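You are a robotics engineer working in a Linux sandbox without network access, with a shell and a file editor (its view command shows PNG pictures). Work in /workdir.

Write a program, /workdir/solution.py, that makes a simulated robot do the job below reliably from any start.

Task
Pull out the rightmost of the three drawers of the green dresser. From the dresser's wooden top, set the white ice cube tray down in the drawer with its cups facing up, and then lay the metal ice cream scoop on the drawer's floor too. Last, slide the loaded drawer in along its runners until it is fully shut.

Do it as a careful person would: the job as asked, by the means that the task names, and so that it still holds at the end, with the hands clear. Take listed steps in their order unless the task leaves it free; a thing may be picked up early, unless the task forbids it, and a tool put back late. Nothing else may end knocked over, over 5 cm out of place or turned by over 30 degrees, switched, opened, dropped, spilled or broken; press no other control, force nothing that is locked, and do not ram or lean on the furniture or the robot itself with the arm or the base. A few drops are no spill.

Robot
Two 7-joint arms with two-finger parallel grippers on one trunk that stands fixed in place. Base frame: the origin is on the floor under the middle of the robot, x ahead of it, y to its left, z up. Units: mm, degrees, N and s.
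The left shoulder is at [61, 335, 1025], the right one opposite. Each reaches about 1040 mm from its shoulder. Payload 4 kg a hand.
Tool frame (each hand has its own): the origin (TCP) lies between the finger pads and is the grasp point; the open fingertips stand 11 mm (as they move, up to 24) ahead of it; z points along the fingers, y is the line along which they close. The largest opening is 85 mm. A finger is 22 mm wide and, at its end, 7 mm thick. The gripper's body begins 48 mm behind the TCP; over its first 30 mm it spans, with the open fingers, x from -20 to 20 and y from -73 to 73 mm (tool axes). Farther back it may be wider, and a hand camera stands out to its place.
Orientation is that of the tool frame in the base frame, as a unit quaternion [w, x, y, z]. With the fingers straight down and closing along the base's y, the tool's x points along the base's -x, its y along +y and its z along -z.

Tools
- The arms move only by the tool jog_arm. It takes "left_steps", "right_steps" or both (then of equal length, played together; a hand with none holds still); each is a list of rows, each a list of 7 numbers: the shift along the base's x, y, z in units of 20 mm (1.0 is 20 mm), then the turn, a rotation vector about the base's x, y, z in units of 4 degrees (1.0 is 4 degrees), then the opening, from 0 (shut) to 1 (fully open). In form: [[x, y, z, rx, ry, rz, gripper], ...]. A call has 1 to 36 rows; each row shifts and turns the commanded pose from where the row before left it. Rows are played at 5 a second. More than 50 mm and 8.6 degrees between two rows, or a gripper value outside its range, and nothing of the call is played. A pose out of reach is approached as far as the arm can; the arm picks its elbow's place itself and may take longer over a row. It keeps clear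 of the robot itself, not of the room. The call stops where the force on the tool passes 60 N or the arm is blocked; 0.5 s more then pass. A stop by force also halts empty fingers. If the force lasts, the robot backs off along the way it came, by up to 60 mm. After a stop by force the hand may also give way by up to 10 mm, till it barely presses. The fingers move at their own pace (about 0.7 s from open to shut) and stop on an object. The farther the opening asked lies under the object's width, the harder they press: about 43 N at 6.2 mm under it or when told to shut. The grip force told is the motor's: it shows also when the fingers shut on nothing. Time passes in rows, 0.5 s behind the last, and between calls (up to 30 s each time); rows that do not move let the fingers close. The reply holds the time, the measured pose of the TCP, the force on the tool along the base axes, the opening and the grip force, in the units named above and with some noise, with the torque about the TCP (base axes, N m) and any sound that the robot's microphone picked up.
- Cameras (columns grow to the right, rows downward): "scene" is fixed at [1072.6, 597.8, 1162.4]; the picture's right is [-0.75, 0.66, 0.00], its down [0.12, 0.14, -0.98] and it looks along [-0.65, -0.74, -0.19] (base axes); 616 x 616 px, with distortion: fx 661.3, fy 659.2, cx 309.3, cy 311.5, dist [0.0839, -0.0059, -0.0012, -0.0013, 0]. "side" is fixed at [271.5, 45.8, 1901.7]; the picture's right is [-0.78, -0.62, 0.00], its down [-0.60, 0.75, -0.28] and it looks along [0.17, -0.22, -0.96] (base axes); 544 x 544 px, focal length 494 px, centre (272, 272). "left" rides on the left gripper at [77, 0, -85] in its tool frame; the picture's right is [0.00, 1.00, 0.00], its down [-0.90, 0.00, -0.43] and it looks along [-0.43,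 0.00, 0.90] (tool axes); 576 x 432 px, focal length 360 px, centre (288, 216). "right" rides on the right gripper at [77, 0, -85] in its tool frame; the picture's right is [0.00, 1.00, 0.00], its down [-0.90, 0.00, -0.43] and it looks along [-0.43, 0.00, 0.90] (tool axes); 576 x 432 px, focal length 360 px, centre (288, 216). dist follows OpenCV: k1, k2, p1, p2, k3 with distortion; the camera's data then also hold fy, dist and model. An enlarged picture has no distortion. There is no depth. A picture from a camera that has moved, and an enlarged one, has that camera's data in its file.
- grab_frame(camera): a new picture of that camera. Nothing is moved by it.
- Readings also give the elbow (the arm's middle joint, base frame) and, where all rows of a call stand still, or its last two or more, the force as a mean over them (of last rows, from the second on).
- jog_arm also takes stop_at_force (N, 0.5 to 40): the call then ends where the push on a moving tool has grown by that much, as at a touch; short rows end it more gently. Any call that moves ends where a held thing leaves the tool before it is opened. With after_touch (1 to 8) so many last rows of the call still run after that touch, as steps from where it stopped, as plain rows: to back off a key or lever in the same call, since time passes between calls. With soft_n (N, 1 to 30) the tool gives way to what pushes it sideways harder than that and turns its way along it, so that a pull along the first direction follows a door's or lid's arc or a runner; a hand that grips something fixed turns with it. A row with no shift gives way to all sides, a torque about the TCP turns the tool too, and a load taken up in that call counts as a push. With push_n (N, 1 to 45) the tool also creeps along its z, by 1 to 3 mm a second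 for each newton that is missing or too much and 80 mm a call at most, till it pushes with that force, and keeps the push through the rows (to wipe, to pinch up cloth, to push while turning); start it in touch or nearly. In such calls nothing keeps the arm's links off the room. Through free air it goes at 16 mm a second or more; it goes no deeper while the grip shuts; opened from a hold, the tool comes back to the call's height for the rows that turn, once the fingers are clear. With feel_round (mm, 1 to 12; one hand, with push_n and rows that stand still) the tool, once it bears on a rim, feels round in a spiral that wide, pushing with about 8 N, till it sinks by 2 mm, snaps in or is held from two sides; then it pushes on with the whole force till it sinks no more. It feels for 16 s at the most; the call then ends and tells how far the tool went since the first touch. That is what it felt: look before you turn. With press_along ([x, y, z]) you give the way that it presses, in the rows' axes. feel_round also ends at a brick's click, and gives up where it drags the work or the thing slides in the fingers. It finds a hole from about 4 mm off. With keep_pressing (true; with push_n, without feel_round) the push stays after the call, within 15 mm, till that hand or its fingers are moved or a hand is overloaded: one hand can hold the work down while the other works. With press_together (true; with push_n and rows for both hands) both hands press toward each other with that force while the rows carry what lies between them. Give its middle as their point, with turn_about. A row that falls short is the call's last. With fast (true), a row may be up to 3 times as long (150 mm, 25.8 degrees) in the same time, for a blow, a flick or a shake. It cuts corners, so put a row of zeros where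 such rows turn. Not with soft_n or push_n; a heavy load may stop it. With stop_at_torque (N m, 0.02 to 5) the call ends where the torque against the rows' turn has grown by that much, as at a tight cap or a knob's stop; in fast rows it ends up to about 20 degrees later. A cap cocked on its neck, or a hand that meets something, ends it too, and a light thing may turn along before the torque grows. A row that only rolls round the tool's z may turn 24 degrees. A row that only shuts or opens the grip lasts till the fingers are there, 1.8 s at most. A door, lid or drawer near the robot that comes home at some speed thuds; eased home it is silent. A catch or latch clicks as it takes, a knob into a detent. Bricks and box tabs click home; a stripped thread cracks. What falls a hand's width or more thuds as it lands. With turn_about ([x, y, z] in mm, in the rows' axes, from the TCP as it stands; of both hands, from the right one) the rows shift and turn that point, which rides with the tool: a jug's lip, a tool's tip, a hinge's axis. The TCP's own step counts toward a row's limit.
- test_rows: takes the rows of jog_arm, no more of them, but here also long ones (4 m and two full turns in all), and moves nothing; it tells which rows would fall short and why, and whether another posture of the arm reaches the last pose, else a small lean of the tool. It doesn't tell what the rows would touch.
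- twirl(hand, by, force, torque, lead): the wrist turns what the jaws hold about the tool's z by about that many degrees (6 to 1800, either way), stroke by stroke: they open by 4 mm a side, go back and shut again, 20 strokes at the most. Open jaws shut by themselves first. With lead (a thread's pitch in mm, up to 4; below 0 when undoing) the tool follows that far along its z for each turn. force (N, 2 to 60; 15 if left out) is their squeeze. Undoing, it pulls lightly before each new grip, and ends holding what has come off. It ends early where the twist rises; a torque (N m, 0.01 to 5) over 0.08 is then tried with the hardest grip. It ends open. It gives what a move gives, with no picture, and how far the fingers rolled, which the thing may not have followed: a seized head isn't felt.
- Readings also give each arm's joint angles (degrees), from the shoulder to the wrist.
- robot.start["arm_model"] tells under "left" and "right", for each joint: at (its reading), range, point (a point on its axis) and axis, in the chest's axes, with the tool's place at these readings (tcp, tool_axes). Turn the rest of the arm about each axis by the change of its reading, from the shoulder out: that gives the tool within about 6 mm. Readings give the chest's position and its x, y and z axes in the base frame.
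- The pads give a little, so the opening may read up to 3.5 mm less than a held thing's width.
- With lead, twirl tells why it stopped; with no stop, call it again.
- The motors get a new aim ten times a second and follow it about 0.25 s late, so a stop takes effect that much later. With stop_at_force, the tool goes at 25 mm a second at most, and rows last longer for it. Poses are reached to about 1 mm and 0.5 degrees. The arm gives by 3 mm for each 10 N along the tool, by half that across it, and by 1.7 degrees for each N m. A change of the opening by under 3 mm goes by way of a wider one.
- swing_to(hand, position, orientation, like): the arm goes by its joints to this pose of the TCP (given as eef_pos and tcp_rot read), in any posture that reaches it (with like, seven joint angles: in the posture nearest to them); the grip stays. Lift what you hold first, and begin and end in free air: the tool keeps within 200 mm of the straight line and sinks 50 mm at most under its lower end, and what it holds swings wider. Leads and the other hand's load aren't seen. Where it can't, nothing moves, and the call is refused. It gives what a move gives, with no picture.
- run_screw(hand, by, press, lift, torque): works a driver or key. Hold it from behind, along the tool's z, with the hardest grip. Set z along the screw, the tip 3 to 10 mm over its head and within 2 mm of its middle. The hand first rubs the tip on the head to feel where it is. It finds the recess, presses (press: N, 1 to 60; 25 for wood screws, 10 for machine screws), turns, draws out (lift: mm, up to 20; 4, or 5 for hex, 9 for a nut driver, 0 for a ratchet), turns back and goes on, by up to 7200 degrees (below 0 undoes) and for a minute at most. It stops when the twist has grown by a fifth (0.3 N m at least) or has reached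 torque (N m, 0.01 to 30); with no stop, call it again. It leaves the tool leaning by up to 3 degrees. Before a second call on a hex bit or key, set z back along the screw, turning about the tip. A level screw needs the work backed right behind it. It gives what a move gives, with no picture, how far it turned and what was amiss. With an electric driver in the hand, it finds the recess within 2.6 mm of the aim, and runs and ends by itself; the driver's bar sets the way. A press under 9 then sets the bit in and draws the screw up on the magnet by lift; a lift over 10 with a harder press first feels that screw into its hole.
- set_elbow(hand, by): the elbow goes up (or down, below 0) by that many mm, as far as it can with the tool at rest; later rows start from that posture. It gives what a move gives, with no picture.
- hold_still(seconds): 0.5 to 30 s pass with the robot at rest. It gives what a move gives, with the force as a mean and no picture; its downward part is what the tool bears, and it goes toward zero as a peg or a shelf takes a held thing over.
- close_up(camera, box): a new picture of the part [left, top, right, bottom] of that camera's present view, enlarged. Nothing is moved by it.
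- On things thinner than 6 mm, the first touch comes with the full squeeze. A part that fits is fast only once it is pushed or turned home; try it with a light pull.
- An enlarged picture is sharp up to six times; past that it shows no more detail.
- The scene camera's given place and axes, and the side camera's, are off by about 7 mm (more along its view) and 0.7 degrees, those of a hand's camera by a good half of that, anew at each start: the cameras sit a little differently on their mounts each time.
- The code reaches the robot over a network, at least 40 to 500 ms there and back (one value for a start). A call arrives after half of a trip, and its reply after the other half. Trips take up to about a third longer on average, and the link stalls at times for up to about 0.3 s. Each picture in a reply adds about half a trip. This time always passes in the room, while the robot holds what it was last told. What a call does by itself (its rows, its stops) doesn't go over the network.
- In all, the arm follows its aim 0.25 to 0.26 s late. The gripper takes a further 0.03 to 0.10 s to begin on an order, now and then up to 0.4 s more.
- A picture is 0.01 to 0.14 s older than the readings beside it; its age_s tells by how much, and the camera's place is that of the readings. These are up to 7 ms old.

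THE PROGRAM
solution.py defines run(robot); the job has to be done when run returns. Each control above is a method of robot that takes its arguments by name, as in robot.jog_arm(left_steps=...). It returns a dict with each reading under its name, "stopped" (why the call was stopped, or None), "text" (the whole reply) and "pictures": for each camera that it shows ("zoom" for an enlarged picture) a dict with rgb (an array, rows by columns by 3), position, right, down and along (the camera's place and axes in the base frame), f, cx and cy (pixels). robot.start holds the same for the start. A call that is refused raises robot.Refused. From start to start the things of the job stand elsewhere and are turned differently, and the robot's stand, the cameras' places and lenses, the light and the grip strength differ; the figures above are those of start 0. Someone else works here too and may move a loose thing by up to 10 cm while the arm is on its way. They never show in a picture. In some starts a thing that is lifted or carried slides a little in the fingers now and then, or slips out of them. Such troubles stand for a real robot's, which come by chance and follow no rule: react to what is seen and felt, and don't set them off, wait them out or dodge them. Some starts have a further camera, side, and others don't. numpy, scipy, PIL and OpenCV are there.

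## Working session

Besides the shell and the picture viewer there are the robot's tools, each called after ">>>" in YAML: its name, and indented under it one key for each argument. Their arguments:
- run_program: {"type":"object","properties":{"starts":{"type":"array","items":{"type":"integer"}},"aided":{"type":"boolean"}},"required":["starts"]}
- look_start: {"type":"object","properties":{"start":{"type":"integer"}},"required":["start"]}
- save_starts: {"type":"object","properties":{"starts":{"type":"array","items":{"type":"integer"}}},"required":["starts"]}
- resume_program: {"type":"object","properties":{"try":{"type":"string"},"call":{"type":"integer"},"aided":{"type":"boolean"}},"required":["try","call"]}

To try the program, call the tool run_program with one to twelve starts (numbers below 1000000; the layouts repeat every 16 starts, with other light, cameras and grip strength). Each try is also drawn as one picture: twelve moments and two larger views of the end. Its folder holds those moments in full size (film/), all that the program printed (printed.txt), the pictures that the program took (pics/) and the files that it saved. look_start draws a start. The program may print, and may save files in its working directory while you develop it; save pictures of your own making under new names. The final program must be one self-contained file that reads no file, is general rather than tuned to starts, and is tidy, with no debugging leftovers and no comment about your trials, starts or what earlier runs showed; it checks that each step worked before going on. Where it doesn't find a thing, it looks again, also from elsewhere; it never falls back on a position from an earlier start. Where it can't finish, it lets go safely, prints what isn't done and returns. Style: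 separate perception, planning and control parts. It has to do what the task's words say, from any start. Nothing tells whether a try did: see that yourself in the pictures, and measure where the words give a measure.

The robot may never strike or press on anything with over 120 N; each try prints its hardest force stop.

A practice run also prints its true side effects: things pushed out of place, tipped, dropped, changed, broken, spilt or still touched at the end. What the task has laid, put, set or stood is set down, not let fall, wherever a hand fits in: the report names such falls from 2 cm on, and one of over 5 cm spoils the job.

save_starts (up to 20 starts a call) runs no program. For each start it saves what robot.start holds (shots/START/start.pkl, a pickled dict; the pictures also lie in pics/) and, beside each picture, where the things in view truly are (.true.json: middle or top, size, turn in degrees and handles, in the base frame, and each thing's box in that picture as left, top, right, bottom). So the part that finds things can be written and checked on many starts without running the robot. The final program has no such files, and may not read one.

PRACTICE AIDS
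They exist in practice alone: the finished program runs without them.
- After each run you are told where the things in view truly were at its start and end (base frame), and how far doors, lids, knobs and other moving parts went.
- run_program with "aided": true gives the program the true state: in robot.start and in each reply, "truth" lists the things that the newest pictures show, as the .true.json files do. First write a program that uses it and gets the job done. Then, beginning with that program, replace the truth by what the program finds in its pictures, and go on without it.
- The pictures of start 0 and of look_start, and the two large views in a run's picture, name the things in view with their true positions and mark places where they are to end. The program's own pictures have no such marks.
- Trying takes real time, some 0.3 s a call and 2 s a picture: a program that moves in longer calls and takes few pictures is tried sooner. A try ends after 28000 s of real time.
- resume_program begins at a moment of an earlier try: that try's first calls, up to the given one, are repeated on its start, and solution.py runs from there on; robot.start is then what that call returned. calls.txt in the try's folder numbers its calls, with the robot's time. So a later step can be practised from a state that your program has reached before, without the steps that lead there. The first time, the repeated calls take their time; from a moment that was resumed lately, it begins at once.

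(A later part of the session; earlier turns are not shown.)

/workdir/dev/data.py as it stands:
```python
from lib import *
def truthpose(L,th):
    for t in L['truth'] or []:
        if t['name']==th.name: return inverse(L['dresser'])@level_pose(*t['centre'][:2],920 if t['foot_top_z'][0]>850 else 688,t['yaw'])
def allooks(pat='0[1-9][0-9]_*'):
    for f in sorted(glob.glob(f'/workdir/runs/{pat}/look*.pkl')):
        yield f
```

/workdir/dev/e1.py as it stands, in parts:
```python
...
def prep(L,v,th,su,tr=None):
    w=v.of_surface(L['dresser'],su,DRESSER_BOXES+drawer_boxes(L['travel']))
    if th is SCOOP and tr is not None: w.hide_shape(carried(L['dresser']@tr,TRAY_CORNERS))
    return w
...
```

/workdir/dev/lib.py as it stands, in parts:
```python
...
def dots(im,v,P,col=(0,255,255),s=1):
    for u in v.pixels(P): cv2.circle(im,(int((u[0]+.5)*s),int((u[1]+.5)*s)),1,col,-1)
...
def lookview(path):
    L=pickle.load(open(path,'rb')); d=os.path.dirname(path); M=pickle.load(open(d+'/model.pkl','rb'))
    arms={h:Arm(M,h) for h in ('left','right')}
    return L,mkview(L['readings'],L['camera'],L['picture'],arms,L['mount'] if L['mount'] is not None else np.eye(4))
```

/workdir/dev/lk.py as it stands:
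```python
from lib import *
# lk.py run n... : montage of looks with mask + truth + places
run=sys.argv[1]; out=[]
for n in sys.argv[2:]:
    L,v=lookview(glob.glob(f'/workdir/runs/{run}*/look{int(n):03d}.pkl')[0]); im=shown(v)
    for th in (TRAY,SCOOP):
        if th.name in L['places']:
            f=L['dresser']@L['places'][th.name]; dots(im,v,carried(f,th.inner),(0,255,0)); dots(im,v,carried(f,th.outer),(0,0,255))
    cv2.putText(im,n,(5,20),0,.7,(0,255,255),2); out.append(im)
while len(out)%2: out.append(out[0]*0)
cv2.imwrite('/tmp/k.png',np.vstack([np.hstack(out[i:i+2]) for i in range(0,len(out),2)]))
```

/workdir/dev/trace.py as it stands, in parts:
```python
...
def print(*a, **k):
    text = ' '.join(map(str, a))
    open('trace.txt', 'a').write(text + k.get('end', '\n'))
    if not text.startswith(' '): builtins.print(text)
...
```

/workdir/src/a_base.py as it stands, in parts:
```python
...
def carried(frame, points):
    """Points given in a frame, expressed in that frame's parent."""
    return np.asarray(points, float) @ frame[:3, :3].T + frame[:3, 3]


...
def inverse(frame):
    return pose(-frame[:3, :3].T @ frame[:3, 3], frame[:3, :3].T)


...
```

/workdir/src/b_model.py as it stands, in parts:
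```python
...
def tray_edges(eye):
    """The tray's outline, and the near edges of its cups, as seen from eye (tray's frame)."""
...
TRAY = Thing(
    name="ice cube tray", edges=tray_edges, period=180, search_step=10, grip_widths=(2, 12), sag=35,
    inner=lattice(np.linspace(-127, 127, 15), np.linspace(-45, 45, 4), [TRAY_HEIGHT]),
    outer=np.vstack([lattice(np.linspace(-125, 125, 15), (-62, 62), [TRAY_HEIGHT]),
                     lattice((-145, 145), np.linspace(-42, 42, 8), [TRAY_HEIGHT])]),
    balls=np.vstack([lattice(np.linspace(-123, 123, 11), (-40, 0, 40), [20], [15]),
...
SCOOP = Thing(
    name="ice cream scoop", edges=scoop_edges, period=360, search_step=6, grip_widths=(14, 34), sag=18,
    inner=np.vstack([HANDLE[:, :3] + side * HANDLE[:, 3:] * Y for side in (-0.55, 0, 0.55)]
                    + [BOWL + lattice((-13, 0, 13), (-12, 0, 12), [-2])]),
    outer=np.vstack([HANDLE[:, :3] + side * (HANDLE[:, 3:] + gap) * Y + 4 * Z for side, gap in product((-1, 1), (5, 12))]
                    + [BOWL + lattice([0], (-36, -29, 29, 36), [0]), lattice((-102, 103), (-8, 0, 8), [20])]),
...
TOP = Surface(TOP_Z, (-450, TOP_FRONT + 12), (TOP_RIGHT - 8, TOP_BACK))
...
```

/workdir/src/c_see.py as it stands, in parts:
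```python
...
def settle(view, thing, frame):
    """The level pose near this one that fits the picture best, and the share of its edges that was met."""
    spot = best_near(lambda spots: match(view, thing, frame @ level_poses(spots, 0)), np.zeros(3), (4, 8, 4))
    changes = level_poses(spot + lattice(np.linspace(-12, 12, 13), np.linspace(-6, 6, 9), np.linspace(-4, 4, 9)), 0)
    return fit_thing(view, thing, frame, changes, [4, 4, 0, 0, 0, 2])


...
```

```bash
cd /workdir/runs; grep -v "truth  tray\|picture" 017_start15/trace.txt | cut -c1-200 | awk '/PLAN/{n++} n>=4' | head -120
```

```text
      PLAN right cost 40 DRAWER g2 tcp[-22.   0.] lean[-12.   0.] closing y entry[ -94.  -126.9  730.   -30. ] goal[-124.   -72.9  688.   -90. ] (cpu 3)
  [105] t285 r [ -38.    97.  1055.3] F[ 0.   0.3 -0.3] w85.1  swing x1 dq 1.8
  [105] t285 r [ -38.    97.  1055.3] F[ 0.   0.3 -0.3] w85.1  move ok off[0.6 0.3]
         truth scoop [-37.4  99.6 920.  -42.2] tilt 0
         settle scoop [-37.1  98.9 920.  -42.7] met 0.90 close 0.94 share 0.83
         settle scoop [-37.   98.9 920.  -42.7] met 0.90 close 0.94 share 0.83
      spot scoop z920 -> [-37.   98.9 920.  -42.7]
  [107] t291 r [-48.8 109.6 981. ] F[0.9 0.4 0.5] w46.6  move ok off[1.1 0.3]
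         truth scoop [-37.4  99.6 920.  -42.2] tilt 0
         settle scoop [-36.1  98.1 920.  -42.3] met 0.95 close 0.93 share 0.83
         settle scoop [-36.1  98.1 920.  -42.3] met 0.94 close 0.93 share 0.83
      spot scoop z920 -> [-36.1  98.1 920.  -42.3]
  [109] t294 r [-48.2 108.4 981.7] F[-0.6 -0.4  0. ] w46.6  move ok off[1.5 0.2]
  [110] t297 r [-52.4 114.6 947.8] F[ 0.4 -0.5  0.4] w46.6  move ok off[1.8 0.2]
  [111] t298 r [-52.4 114.5 947.8] F[-0.2  0.   0.1] w26.4  grip 0
  [112] t301 r [-52.8 114.  989.8] F[-0.5  0.1 -1.2] w26.4  move ok off[1.3 0.2]
  [113] t307 r [-71.  -22.1 988.4] F[ 0.8  0.4 -1.2] w0.1 heard: thud move ok off[1.  0.3]
  [114] t309 r [-71.  -22.1 988.2] F[-0.5 -0.7 -0.1] w46.2  grip 46
  [115] t311 r [ -71.1  -22.8 1024.8] F[-0.3  0.   0.3] w46.2  move ok off[0.7 0.3]
  [116] t313 r [ -66.7  -26.6 1049.3] F[ 0.3 -0.4  0. ] w46.2  move ok off[1.  0.3]
  [117] t314 r [ -66.8  -26.5 1049.5] F[0.6 0.1 0.2] w85.4  grip 85
Trouble: the ice cream scoop slipped out of the fingers
         truth scoop [-111.6  -96.7  688.    97.8] tilt 0
         settle  tray [-45.2 -71.4 688.  177.5] met 0.48 close 0.51 share 0.47
         settle  tray [ 54.7 -71.4 688.    0.1] met 1.00 close 0.83 share 0.12
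      spot  tray z688 -> None
  [121] t322 r [ 529.6   58.5 1200.2] F[-0.5  0.3 -0.2] w85.4  swing x2 dq 1.3
      [123] swing like [ 41.1   0.1  34.  106.6 -15.   54.5  34.6] dq [-12.4   0.5 -12.7  -0.6   0.2   0.2  -0.4] []
  [124] t330 l [   1.2 -193.2 1018.4] F[-0.1  0.1  1. ] w85.2  swing x1 dq 4.1
         truth scoop [-111.6  -96.7  688.    97.8] tilt 0
         settle  tray [ 54.4 -74.8 688.    0.1] met 1.00 close 0.90 share 1.00
         settle  tray [ 54.4 -74.8 688.    0.1] met 1.00 close 0.90 share 1.00
      spot  tray z688 -> [ 54.4 -74.8 688.    0.1]
         truth scoop [-111.6  -96.7  688.    97.8] tilt 0
         settle scoop [-112.  -100.1  688.    97.1] met 0.78 close 0.77 share 1.00
         settle scoop [-48.5 -43.  688.  -40.4] met 0.34 close -0.24 share 0.25
      spot scoop z688 -> [-112.  -100.1  688.    97.1]
      PLAN left cost 36 DRAWER g0 tcp[-25.   0.] lean[0. 0.] closing y entry[-112.  -100.1  730.    97.1] goal[-124.  -108.9  688.    90. ]
  [128] t340 l [-109.2 -125.   953.9] F[ 1.   0.8 -0.2] w85.2  swing x1 dq 0.2
  [129] t346 l [-108.8 -124.6  824.1] F[1.  0.2 0.8] w85.2  move ok off[0.3 0.1]
         truth scoop [-111.6  -96.7  688.    97.8] tilt 0
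         settle scoop [-117.4  -69.3  688.    96.4] met 0.44 close 0.49 share 0.67
         settle scoop [-113.3  -98.7  688.    97.8] met 0.94 close 0.45 share 0.83
      spot scoop z688 -> [-113.3  -98.7  688.    97.8]
  [131] t353 l [-109.4 -124.   747.6] F[-0.5  0.7 -0.7] w45.9  move ok off[0.8 0.2]
         truth scoop [-111.6  -96.7  688.    97.8] tilt 0
         settle scoop [-121.6  -50.6  688.   -72.1] met 0.42 close 0.63 share 0.56
         settle scoop [-113.4  -98.8  688.    97.5] met 0.83 close 0.45 share 0.81
      spot scoop z688 -> [-113.4  -98.8  688.    97.5] (cpu 2)
  [133] t356 l [-109.3 -124.   748.7] F[ 0.1 -0.2 -0.5] w45.9  move ok off[1.2 0.1]
  [134] t358 l [-111.3 -124.   735.7] F[0.  0.4 0.7] w45.9 stopped in row 5 (left hand): the force on the tool changed by as much as was asked; the commanded pose now lies on the row's line move SHORT
  [135] t359 l [-110.2 -123.3  735.9] F[-0.9  0.5 -0.4] w45.9  grip 46
  [136] t361 l [-109.9 -124.   772.1] F[ 0.1  0.3 -0.1] w45.9  move ok off[1.5 0.1]
  [137] t364 l [-108.5 -125.6  823.9] F[ 0.1 -0.8  0. ] w45.9  move ok off[0.8 0.1]
  [138] t371 l [-107.4 -125.1  954.3] F[-0.2 -0.3 -0.5] w45.9  move ok off[1.5 0.1]
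  [139] t375 l [-107.9 -125.4 1033.6] F[-0.3 -0.6 -0.1] w45.9  move ok off[1.2 0.1]
  [140] t376 l [-107.7 -125.3 1033.6] F[-0.2  0.2  1.1] w85.3  grip 85
Trouble: the left hand was held up
         truth scoop [-111.6  -96.7  688.    97.8] tilt 0
         settle  tray [ 54.8 -74.7 688.    0.1] met 0.89 close 0.89 share 0.93
         settle  tray [ 54.8 -74.7 688.    0. ] met 0.89 close 0.89 share 0.93
      spot  tray z688 -> [ 54.8 -74.7 688.    0. ]
         truth scoop [-111.6  -96.7  688.    97.8] tilt 0
         settle scoop [-112.2  -99.6  688.    97.5] met 0.83 close 0.66 share 0.92
         settle scoop [-112.2  -99.6  688.    97.5] met 0.87 close 0.66 share 0.92
      spot scoop z688 -> [-112.2  -99.6  688.    97.5]
      PLAN left cost 31 DRAWER g0 tcp[-25.   0.] lean[0. 0.] closing y entry[-112.2  -99.6  730.    97.5] goal[-124.  -108.9  688.    90. ]
  [143] t383 l [-109.  -124.4  953.6] F[ 0.5 -0.3  0.2] w85.3  swing x1 dq 0.8
  [144] t389 l [-109.  -125.5  824.5] F[ 0.8  0.1 -0.3] w85.3  move ok off[1.2 0.2]
         truth scoop [-111.6  -96.7  688.    97.8] tilt 0
         settle scoop [-115.   -68.7  688.    94.4] met 0.52 close 0.55 share 0.67
         settle scoop [-113.5  -98.8  688.    97.7] met 0.88 close 0.49 share 0.83
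      spot scoop z688 -> [-113.5  -98.8  688.    97.7]
  [146] t395 l [-108.9 -123.8  748. ] F[-0.6  0.3  0.1] w45.9  move ok off[1.2 0.1]
         truth scoop [-111.6  -96.7  688.    97.8] tilt 0
         settle scoop [-118.3  -58.6  688.    97.7] met 0.40 close 0.59 share 0.58
         settle scoop [-113.3  -98.9  688.    97.5] met 0.76 close 0.44 share 0.83
      spot scoop z688 -> [-113.3  -98.9  688.    97.5]
  [148] t398 l [-108.8 -123.6  748.2] F[ 0.2 -0.1  0.5] w45.9  move ok off[1.2 0.2]
  [149] t400 l [-110.  -124.3  735.7] F[ 0.6 -0.1  1. ] w45.9 stopped in row 5 (left hand): the force on the tool changed by as much as was asked; the commanded pose now lies on the row's line move SH
  [150] t401 l [-110.2 -124.2  735.8] F[0.1 0.  0.3] w45.9  grip 46
  [151] t403 l [-108.9 -123.7  771.5] F[ 0.5  0.2 -1. ] w45.9  move ok off[1.3 0.1]
  [152] t406 l [-108.9 -123.9  825.6] F[-0.5  0.4 -1.2] w45.9  move ok off[1.7 0.3]
  [153] t412 l [-107.9 -124.1  954.7] F[0.6 0.1 0.8] w45.9  move ok off[1.3 0.3]
  [154] t416 l [-108.9 -124.8 1033.8] F[ 0.1  0.2 -0.1] w45.9  move ok off[0.5 0.3]
  [155] t418 l [-109.1 -124.8 1034. ] F[ 0.1 -0.3 -0.2] w85.2  grip 85
Trouble: the left hand was held up
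         truth scoop [-111.6  -96.7  688.    97.8] tilt 0
         settle  tray [ 55.  -74.4 688.    0. ] met 0.91 close 0.89 share 0.92
         settle  tray [ 55.  -74.4 688.    0. ] met 0.91 close 0.89 share 0.92
      spot  tray z688 -> [ 55.  -74.4 688.    0. ]
         truth scoop [-111.6  -96.7  688.    97.8] tilt 0
         settle scoop [-112.2  -99.7  688.    97.6] met 0.81 close 0.67 share 0.94
         settle scoop [-112.2  -99.7  688.    97.6] met 0.83 close 0.67 share 0.94
      spot scoop z688 -> [-112.2  -99.7  688.    97.6] (cpu 2)
      PLAN left cost 31 DRAWER g0 tcp[-25.   0.] lean[0. 0.] closing y entry[-112.2  -99.7  730.    97.6] goal[-124.  -108.9  688.    90. ]
  [158] t426 l [-109.2 -124.8  953.7] F[-0.2 -0.2  0.8] w85.2  swing x1 dq 0.3
  [159] t432 l [-108.6 -124.4  824.2] F[ 0.5 -0.5  1. ] w85.2  move ok off[0.4 0.3]
         truth scoop [-111.6  -96.7  688.    97.8] tilt 0
         settle scoop [-113.3  -70.   688.    93.1] met 0.53 close 0.49 share 0.72
         settle scoop [-113.4  -98.6  688.    97.7] met 0.91 close 0.47 share 0.83
      spot scoop z688 -> [-113.4  -98.6  688.    97.7]
  [161] t438 l [-109.4 -123.6  748.3] F[0.6 0.2 0.5] w46.1  move ok off[0.8 0.2]
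         truth scoop [-111.6  -96.7  688.    97.8] tilt 0
         settle scoop [-123.3  -52.1  688.   -70.5] met 0.36 close 0.59 share 0.58
         settle scoop [-113.4  -99.   688.    97.5] met 0.85 close 0.44 share 0.83
      spot scoop z688 -> [-113.4  -99.   688.    97.5]
  [163] t441 l [-109.6 -123.7  748.6] F[0.  0.1 0.4] w46.1  move ok off[0.8 0.2]
  [164] t443 l [-110.6 -123.1  735.8] F[ 0.  -0.3  1.4] w46.1 stopped in row 6 (left hand): the force on the tool changed by as much as was asked; the commanded pose now lies on the row's line move SH
  [165] t444 l [-110.4 -123.   735.9] F[-0.1 -0.7  0.7] w46.1  grip 46
  [166] t446 l [-110.9 -124.4  771.1] F[-0.1 -0.3 -0.1] w46.1  move ok off[1.5 0.1]
  [167] t450 l [-108.6 -125.7  823.2] F[0.5 0.5 0.6] w46.1  move ok off[1.5 0.2]
  [168] t456 l [-108.8 -126.   953.5] F[-0.8  1.2  0. ] w46.1  move ok off[1.6 0.2]
  [169] t460 l [-109.  -126.8 1034.1] F[-0.2  0.7 -1. ] w46.1  move ok off[2.3 0.2]
  [170] t461 l [-108.9 -126.7 1034. ] F[ 0.9 -0.2  0.5] w85.2  grip 85
Trouble: the left hand was held up
         truth scoop [-111.6  -96.7  688.    97.8] tilt 0
         settle  tray [ 54.4 -74.4 688.   -0.2] met 0.94 close 0.89 share 0.92
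         settle  tray [ 54.4 -74.4 688.   -0.2] met 0.94 close 0.89 share 0.92
      spot  tray z688 -> [ 54.4 -74.4 688.   -0.2]
```

View /workdir/runs/017_start15/film.png

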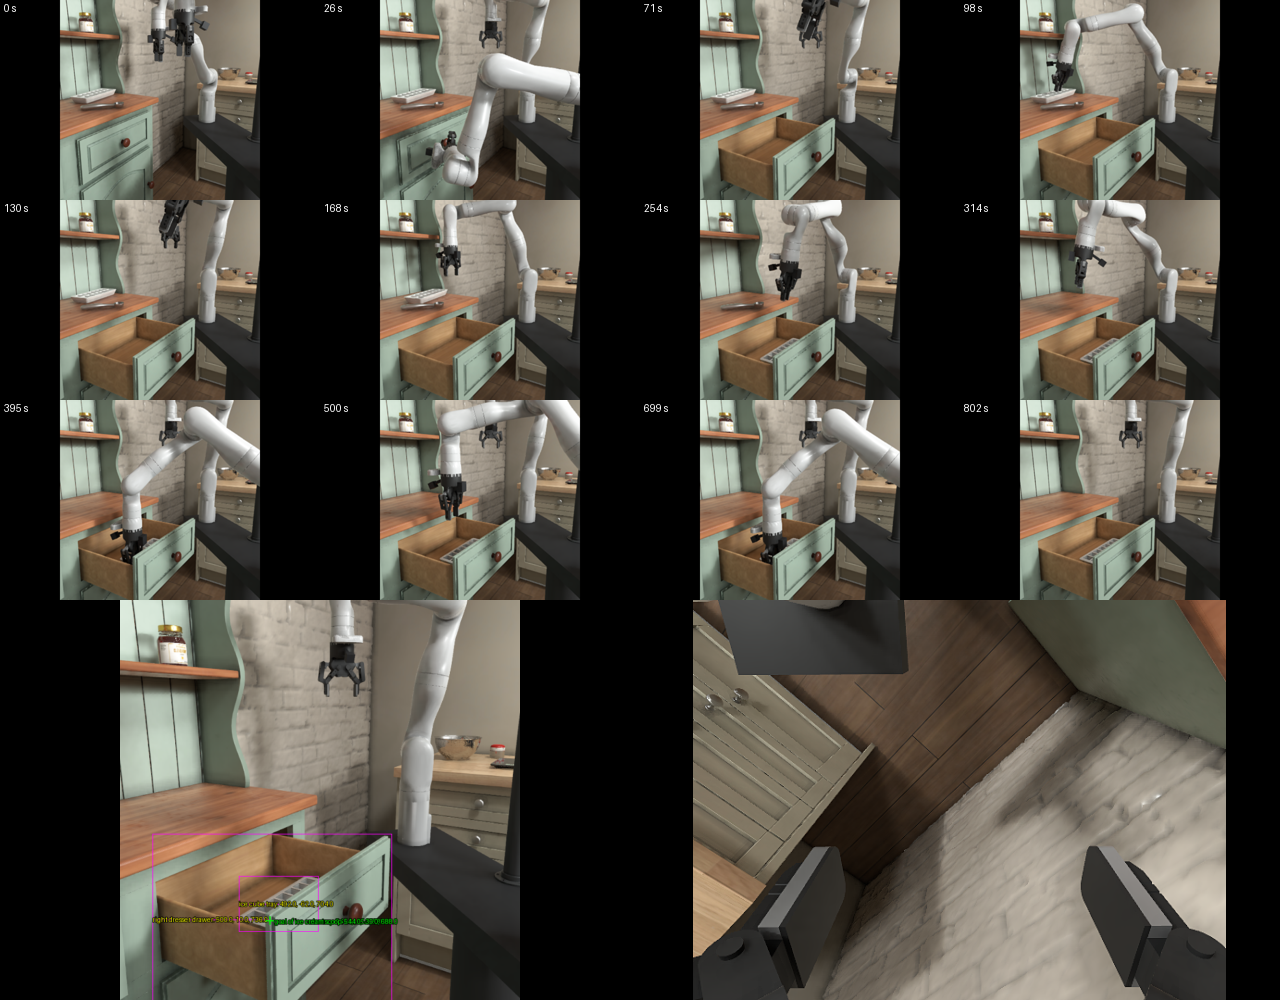

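```bash
cd /workdir/runs; grep -v "picture" 017_start10/trace.txt | cut -c1-150 | grep -B9 -A1 "Trouble" | head -70; echo; grep -v "truth  tray\|swing" 017_start19/trace.txt | cut -c1-130 | sed -n 20,75p
```

```text
  [35] t93 r [115.3 205.1 988.4] F[0.3 0.4 0.1] w19.7  move ok off[0.7 0.1]
  [36] t96 r [117.1 207.7 954.3] F[-0.1 -0.2 -0.3] w19.7  move ok off[0.4 0.1]
  [37] t97 r [117.  207.8 954.7] F[ 0.5 -0.3 -0.6] w4.7  grip 0
  [38] t100 r [116.6 207.3 996.2] F[ 0.2  0.9 -0.5] w4.7  move ok off[0.9 0.1]
  [39] t104 r [ 95.3 137.1 996.4] F[-0.2  0.2  0.7] w0.2 stopped in row 8 (right hand): the held thing left the tool; the commanded pose is now the me
  [40] t106 r [ 95.4 137.2 996.4] F[-0.1  0.2  0.1] w19.9  grip 20
  [41] t108 r [  95.8  136.8 1032.5] F[-0.6  0.6  0.3] w19.9  move ok off[0.5 0. ]
  [42] t110 r [  93.7  134.9 1050. ] F[-0.2  0.6  0.2] w19.9  move ok off[0.5 0.1]
  [43] t111 r [  93.9  135.1 1049.5] F[-0.7  0.2 -0.2] w85.5  grip 85
Trouble: the ice cube tray slipped out of the fingers
         truth  tray [101.9 179.5 920.  -45. ] tilt 0
--
         settle  tray [ 97.1 186.4 920.  135.3] met 0.85 close 0.79 share 0.52
         settle  tray [ 97.2 186.3 920.  135.3] met 0.82 close 0.79 share 0.52
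      spot  tray z920 -> [ 97.2 186.3 920.  135.3]
  [60] t153 r [100.7 182.9 989.5] F[-0.7 -0.4 -0.2] w30.1  move ok off[0.6 0.3]
  [61] t155 r [100.8 183.4 974.1] F[ 0.5 -0.1  0.2] w30.1 stopped in row 6 (right hand): the force on the tool changed by as much as was asked; the co
  [62] t157 r [100.6 183.6 974.1] F[0.  0.4 0.2] w30.1  grip 30
  [63] t159 r [  99.7  183.4 1009.6] F[-0.7 -0.1  0.5] w30.1  move ok off[1.2 0.2]
  [64] t162 r [ 103.1  178.7 1049.6] F[ 0.7  0.8 -0.4] w30.1  move ok off[1.7 0. ]
  [65] t163 r [ 103.1  178.8 1049.3] F[-0.4  0.1  0.1] w85.1  grip 85
Trouble: the right hand was held up
         truth  tray [101.2 180.2 920.  -45. ] tilt 0
--
         settle  tray [126.8 156.7 920.  135.2] met 0.96 close 0.82 share 0.42
         settle  tray [ 97.  186.3 920.  135.3] met 0.80 close 0.78 share 0.48
      spot  tray z920 -> [ 97.  186.3 920.  135.3]
  [81] t203 r [100.7 183.1 989.7] F[-0.7  0.6  0.4] w30.0  move ok off[0.7 0.2]
  [82] t206 r [100.  184.3 974.2] F[-1.5  0.2  0.1] w30.0 stopped in row 6 (right hand): the force on the tool changed by as much as was asked; the co
  [83] t207 r [ 99.8 184.4 974.3] F[0.2 0.1 0.6] w30.4  grip 30
  [84] t209 r [  99.4  184.3 1010.2] F[ 0.4 -0.2 -0.5] w30.4  move ok off[0.6 0.1]
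  [85] t212 r [ 103.6  179.7 1049.3] F[-0.3  0.3  0.4] w30.4  move ok off[0.8 0. ]
  [86] t213 r [ 103.5  179.8 1049.6] F[0.9 0.2 0. ] w84.9  grip 85
Trouble: the right hand was held up
         truth  tray [101.2 180.2 920.  -45. ] tilt 0
--
         settle  tray [121.4 162.2 920.  135.4] met 0.82 close 0.78 share 0.48
         settle  tray [ 96.4 186.9 920.  135.3] met 0.82 close 0.79 share 0.48
      spot  tray z920 -> [ 96.4 186.9 920.  135.3] (cpu 2)
  [101] t254 r [ 99.2 183.8 989.1] F[ 0.6  0.  -0.3] w29.8  move ok off[0.7 0.3]
  [102] t256 r [ 98.7 184.6 974.3] F[-0.9 -0.4  1.5] w29.8 stopped in row 6 (right hand): the force on the tool changed by as much as was asked; the c
  [103] t257 r [ 98.7 184.6 974.3] F[-0.1 -0.1 -0.3] w29.8  grip 30
  [104] t260 r [  98.8  184.2 1010.8] F[ 1.2 -0.6 -0.6] w29.8  move ok off[0.6 0.1]
  [105] t262 r [ 103.2  179.2 1049.4] F[-0.2 -0.1  0.1] w29.8  move ok off[1.6 0.1]
  [106] t264 r [ 103.1  179.3 1049. ] F[-0.8  1.1  0.2] w84.9  grip 85
Trouble: the right hand was held up
         truth  tray [101.2 180.2 920.  -45. ] tilt 0

         truth scoop [-335.3   64.2  920.   170. ] tilt 0
         settle scoop [-330.8   60.8  920.   170. ] met 0.90 close 0.93 share 0.81
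      spot scoop z920 -> None
  [25] picture left [ 75.3   1.  -84.2]
         truth scoop [-335.3   64.2  920.   170. ] tilt 0
         settle scoop [-330.8   60.8  920.   170.1] met 0.90 close 0.93 share 0.81
      spot scoop z920 -> None
  [28] picture left [ 75.3   0.2 -84.3]
         truth scoop [-335.3   64.2  920.   170. ] tilt 0
         settle scoop [-326.1  379.3  920.    76. ] met 0.10 close 0.01 share 0.03
      spot scoop z920 -> None
  [32] picture left [ 75.6   1.2 -84.7]
         truth scoop [-335.3   64.2  920.   170. ] tilt 0
         settle scoop [-335.    61.5  920.   170.4] met 0.83 close 0.95 share 0.81
      spot scoop z920 -> None
  [36] picture left [ 75.7   0.6 -84.4]
         truth scoop [-335.3   64.2  920.   170. ] tilt 0
         settle scoop [244.9 380.5 920.  114.9] met 0.15 close 0.52 share 0.08
      spot scoop z920 -> None
  [37] picture left [ 75.7   0.5 -84.4]
         truth scoop [-335.3   64.2  920.   170. ] tilt 0
      spot scoop z688 -> None
  [40] picture left [ 75.8   0.8 -83.5]
         truth scoop [-335.3   64.2  920.   170. ] tilt 0
         settle scoop [-168.9   88.4  688.  -158.4] met 0.35 close 0.39 share 0.17
      spot scoop z688 -> None
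  [42] picture left [ 75.2   0.2 -83.7]
         truth scoop [-335.3   64.2  920.   170. ] tilt 0
         settle scoop [ 189.1 -114.1  688.   111.1] met 0.30 close 0.35 share 0.56
      spot scoop z688 -> None
  [46] picture left [ 75.7   0.7 -83.9]
         truth scoop [-335.3   64.2  920.   170. ] tilt 0
         settle scoop [-183.1   83.8  688.     9.9] met 0.65 close 0.44 share 0.19
      spot scoop z688 -> None
Trouble: the ice cream scoop is nowhere to be seen
  [47] picture left [ 75.5   0.7 -83.7]
         truth scoop [-335.3   64.2  920.   170. ] tilt 0
      spot scoop z920 -> None
  [51] picture left [ 75.    0.9 -84.1]
         truth scoop [-335.3   64.2  920.   170. ] tilt 0
         settle scoop [-330.7   60.5  920.   170. ] met 0.96 close 0.92 share 0.78
      spot scoop z920 -> None
  [54] picture left [ 75.5   0.4 -84.6]
         truth scoop [-335.3   64.2  920.   170. ] tilt 0
         settle scoop [-303.   395.7  920.    -4. ] met 0.69 close 0.52 share 0.36
      spot scoop z920 -> None
  [59] picture left [ 75.6   0.9 -84.1]
         truth scoop [-335.3   64.2  920.   170. ] tilt 0
         settle scoop [-335.    61.4  920.   170.3] met 0.80 close 0.95 share 0.81
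      spot scoop z920 -> None
  [63] picture left [ 75.6   0.4 -84.8]
         truth scoop [-335.3   64.2  920.   170. ] tilt 0
         settle scoop [-268.1  409.8  920.  -173.3] met 0.00 close 0.00 share 0.00
      spot scoop z920 -> None
  [64] picture left [ 75.6   0.3 -84.8]
         truth scoop [-335.3   64.2  920.   170. ] tilt 0
```

```bash
cd /workdir/dev; grep -v "truth scoop\|swing\|move\|grip" ../runs/017_start10/trace.txt | cut -c1-150 | sed -n 26,75p; python3 lk.py 017_start10 57 59 78 80 2>&1 | tail -1; ls ../runs/017_start10/look* | tr '\n' ' ' | sed 's/..\/runs\/017_start10\///g'
```

```text
      spot  tray z920 -> [120.  237.8 920.  138.3]
Trouble: the ice cube tray slipped out of the fingers
  [44] picture right [ 76.2   0.2 -83.8]
         truth  tray [101.9 179.5 920.  -45. ] tilt 0
         settle  tray [100.5 181.  920.  135.3] met 1.00 close 0.96 share 0.93
         settle  tray [100.5 181.  920.  135.3] met 1.00 close 0.96 share 0.93
      spot  tray z920 -> [100.5 181.  920.  135.3]
  [45] picture right [ 76.2   0.3 -83.8]
         truth  tray [101.9 179.5 920.  -45. ] tilt 0
         settle scoop [109.4 277.2 920.  130.6] met 0.65 close 0.41 share 0.25
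         settle scoop [-181.3  204.5  920.  -130.6] met 0.00 close 0.00 share 0.00
      spot scoop z920 -> None
  [51] picture left [ 75.1   1.2 -85.2]
         truth  tray [101.9 179.5 920.  -45. ] tilt 0
         settle scoop [-178.8  183.6  920.  -123.3] met 0.81 close 0.91 share 1.00
         settle scoop [-178.8  183.7  920.  -123.3] met 0.80 close 0.91 share 1.00
      spot scoop z920 -> [-178.8  183.7  920.  -123.3]
      PLAN right cost 35 DRAWER g6 tcp[-2.  0.] lean[ 8. -0.] closing y entry[ 25.  -83.4 730.  180. ] goal[ 55.  -71.4 688.  180. ]
  [57] picture right [ 76.9   0.8 -83.7]
         truth  tray [101.9 179.5 920.  -45. ] tilt 0
         settle  tray [102.3 181.5 920.  135.3] met 0.96 close 0.92 share 0.80
         settle  tray [102.3 181.5 920.  135.3] met 0.96 close 0.92 share 0.80
      spot  tray z920 -> [102.3 181.5 920.  135.3]
  [59] picture right [ 77.4   0.4 -84. ]
         truth  tray [101.9 179.5 920.  -45. ] tilt 0
         settle  tray [ 97.1 186.4 920.  135.3] met 0.85 close 0.79 share 0.52
         settle  tray [ 97.2 186.3 920.  135.3] met 0.82 close 0.79 share 0.52
      spot  tray z920 -> [ 97.2 186.3 920.  135.3]
Trouble: the right hand was held up
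  [66] picture right [ 77.3   0.5 -83.7]
         truth  tray [101.2 180.2 920.  -45. ] tilt 0
         settle  tray [101.8 181.5 920.  135.3] met 0.96 close 0.89 share 0.87
         settle  tray [101.8 181.5 920.  135.3] met 0.96 close 0.89 share 0.87
      spot  tray z920 -> [101.8 181.5 920.  135.3] (cpu 2)
  [67] picture right [ 77.3   0.5 -83.7]
         truth  tray [101.2 180.2 920.  -45. ] tilt 0
         settle scoop [-47.1  97.2 920.  -20.4] met 0.16 close 0.41 share 0.44
         settle scoop [-181.7  204.7  920.  -131.3] met 0.00 close 0.00 share 0.00
      spot scoop z920 -> None
  [73] picture left [ 75.5   0.5 -85.1]
         truth  tray [101.2 180.2 920.  -45. ] tilt 0
         settle scoop [-177.9  183.6  920.  -122.6] met 0.79 close 0.91 share 1.00
         settle scoop [-177.9  183.5  920.  -122.7] met 0.78 close 0.91 share 1.00
      spot scoop z920 -> [-177.9  183.5  920.  -122.7]
      PLAN right cost 34 DRAWER g6 tcp[-2.  0.] lean[ 8. -0.] closing y entry[ 25.  -83.4 730.  180. ] goal[ 55.  -71.4 688.  180. ]
  [78] picture right [ 77.3   1.  -83.8]
         truth  tray [101.2 180.2 920.  -45. ] tilt 0
         settle  tray [101.8 181.9 920.  135.3] met 0.97 close 0.92 share 0.80
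         settle  tray [101.8 181.9 920.  135.3] met 0.97 close 0.92 share 0.80
      spot  tray z920 -> [101.8 181.9 920.  135.3] (cpu 2)
look010.pkl look018.pkl look024.pkl look025.pkl look032.pkl look034.pkl look044.pkl look045.pkl look051.pkl look057.pkl look059.pkl look066.pkl look067.pkl look073.pkl look078.pkl look080.pkl look087.pkl look088.pkl look093.pkl look098.pkl look100.pkl look107.pkl look108.pkl look113.pkl look118.pkl look120.pkl look137.pkl look141.pkl look143.pkl look155.pkl look157.pkl look159.pkl look176.pkl look184.pkl look192.pkl 
```

```bash
cd /workdir/dev; cat > e7.py <<'E'
from data import *
from e1 import prep
out=[]
for f in ('017_start10/look059','017_start10/look120'):
    L,v=lookview('/workdir/runs/%s.pkl'%f); D=L['dresser']; t=truthpose(L,TRAY)
    w=prep(L,v,TRAY,TOP); g,met=settle(w,TRAY,D@t); print(met,(inverse(D@t)@g)[:3,3])
    for fr in (D@t,g):
        im=np.ascontiguousarray(L['picture']['rgb'][...,::-1]).copy(); im[w.hidden>0,0]=200
        dots(im,w,carried(fr,tray_edges(carried(inverse(fr),w.camera[:3,3]))[0]),(0,0,255)); out.append(im)
cv2.imwrite('/tmp/k.png',np.vstack([np.hstack(out[:2]),np.hstack(out[2:])]))
E
python3 e7.py
```

```text
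1.0 [-1.4  1.5  0. ]
1.0 [-1.4  1.2  0. ]
```

View /tmp/k.png

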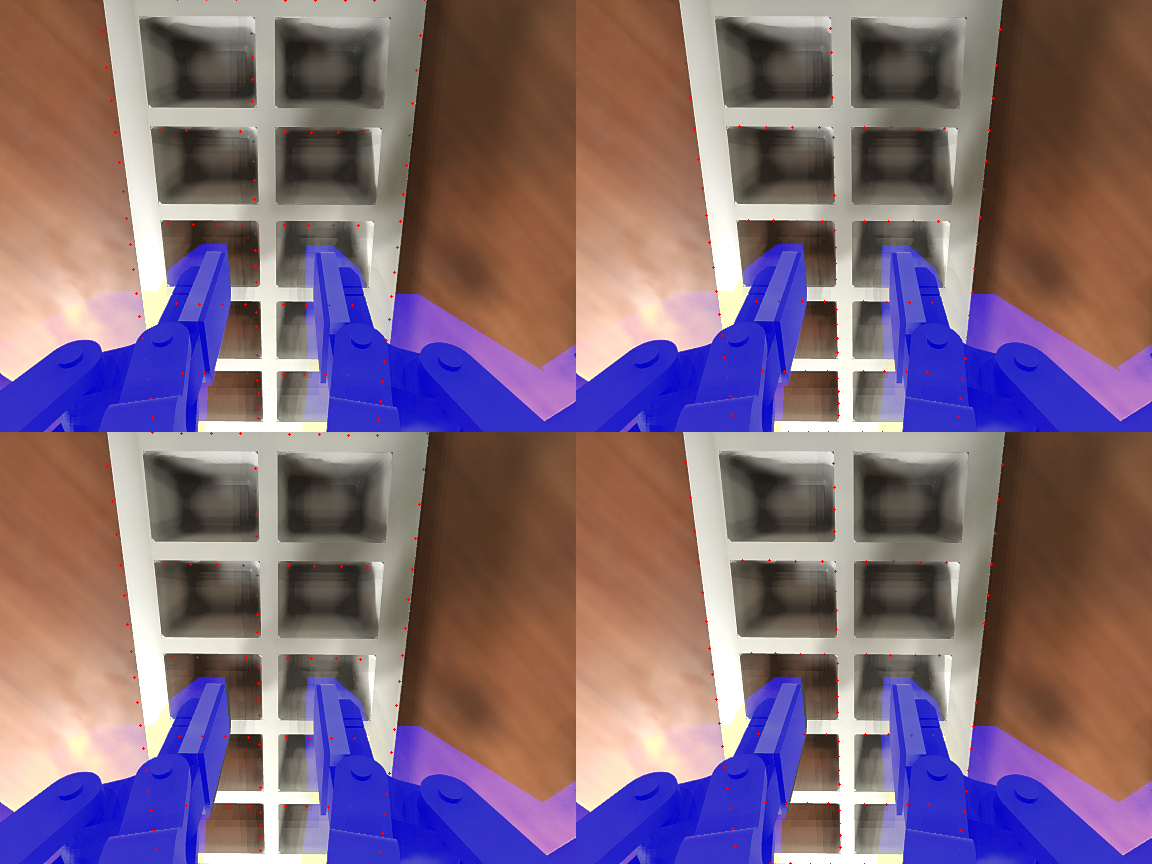

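```bash
cd /workdir/dev; cat > e8.py <<'E'
from data import *
from e1 import prep
out=[]
for f in ('017_start19/look025','017_start19/look032'):
    L,v=lookview('/workdir/runs/%s.pkl'%f); D=L['dresser']; t=truthpose(L,SCOOP)
    w=prep(L,v,SCOOP,TOP,L['places'][TRAY.name]); g,met=settle(w,SCOOP,D@t)
    im=np.ascontiguousarray(L['picture']['rgb'][...,::-1]).copy(); im[w.hidden>0,0]=200
    dots(im,w,carried(g,SCOOP.inner),(0,255,0)); out.append(im)
cv2.imwrite('/tmp/k.png',np.hstack(out))
E
python3 e8.py
```

```text
(no output)
```

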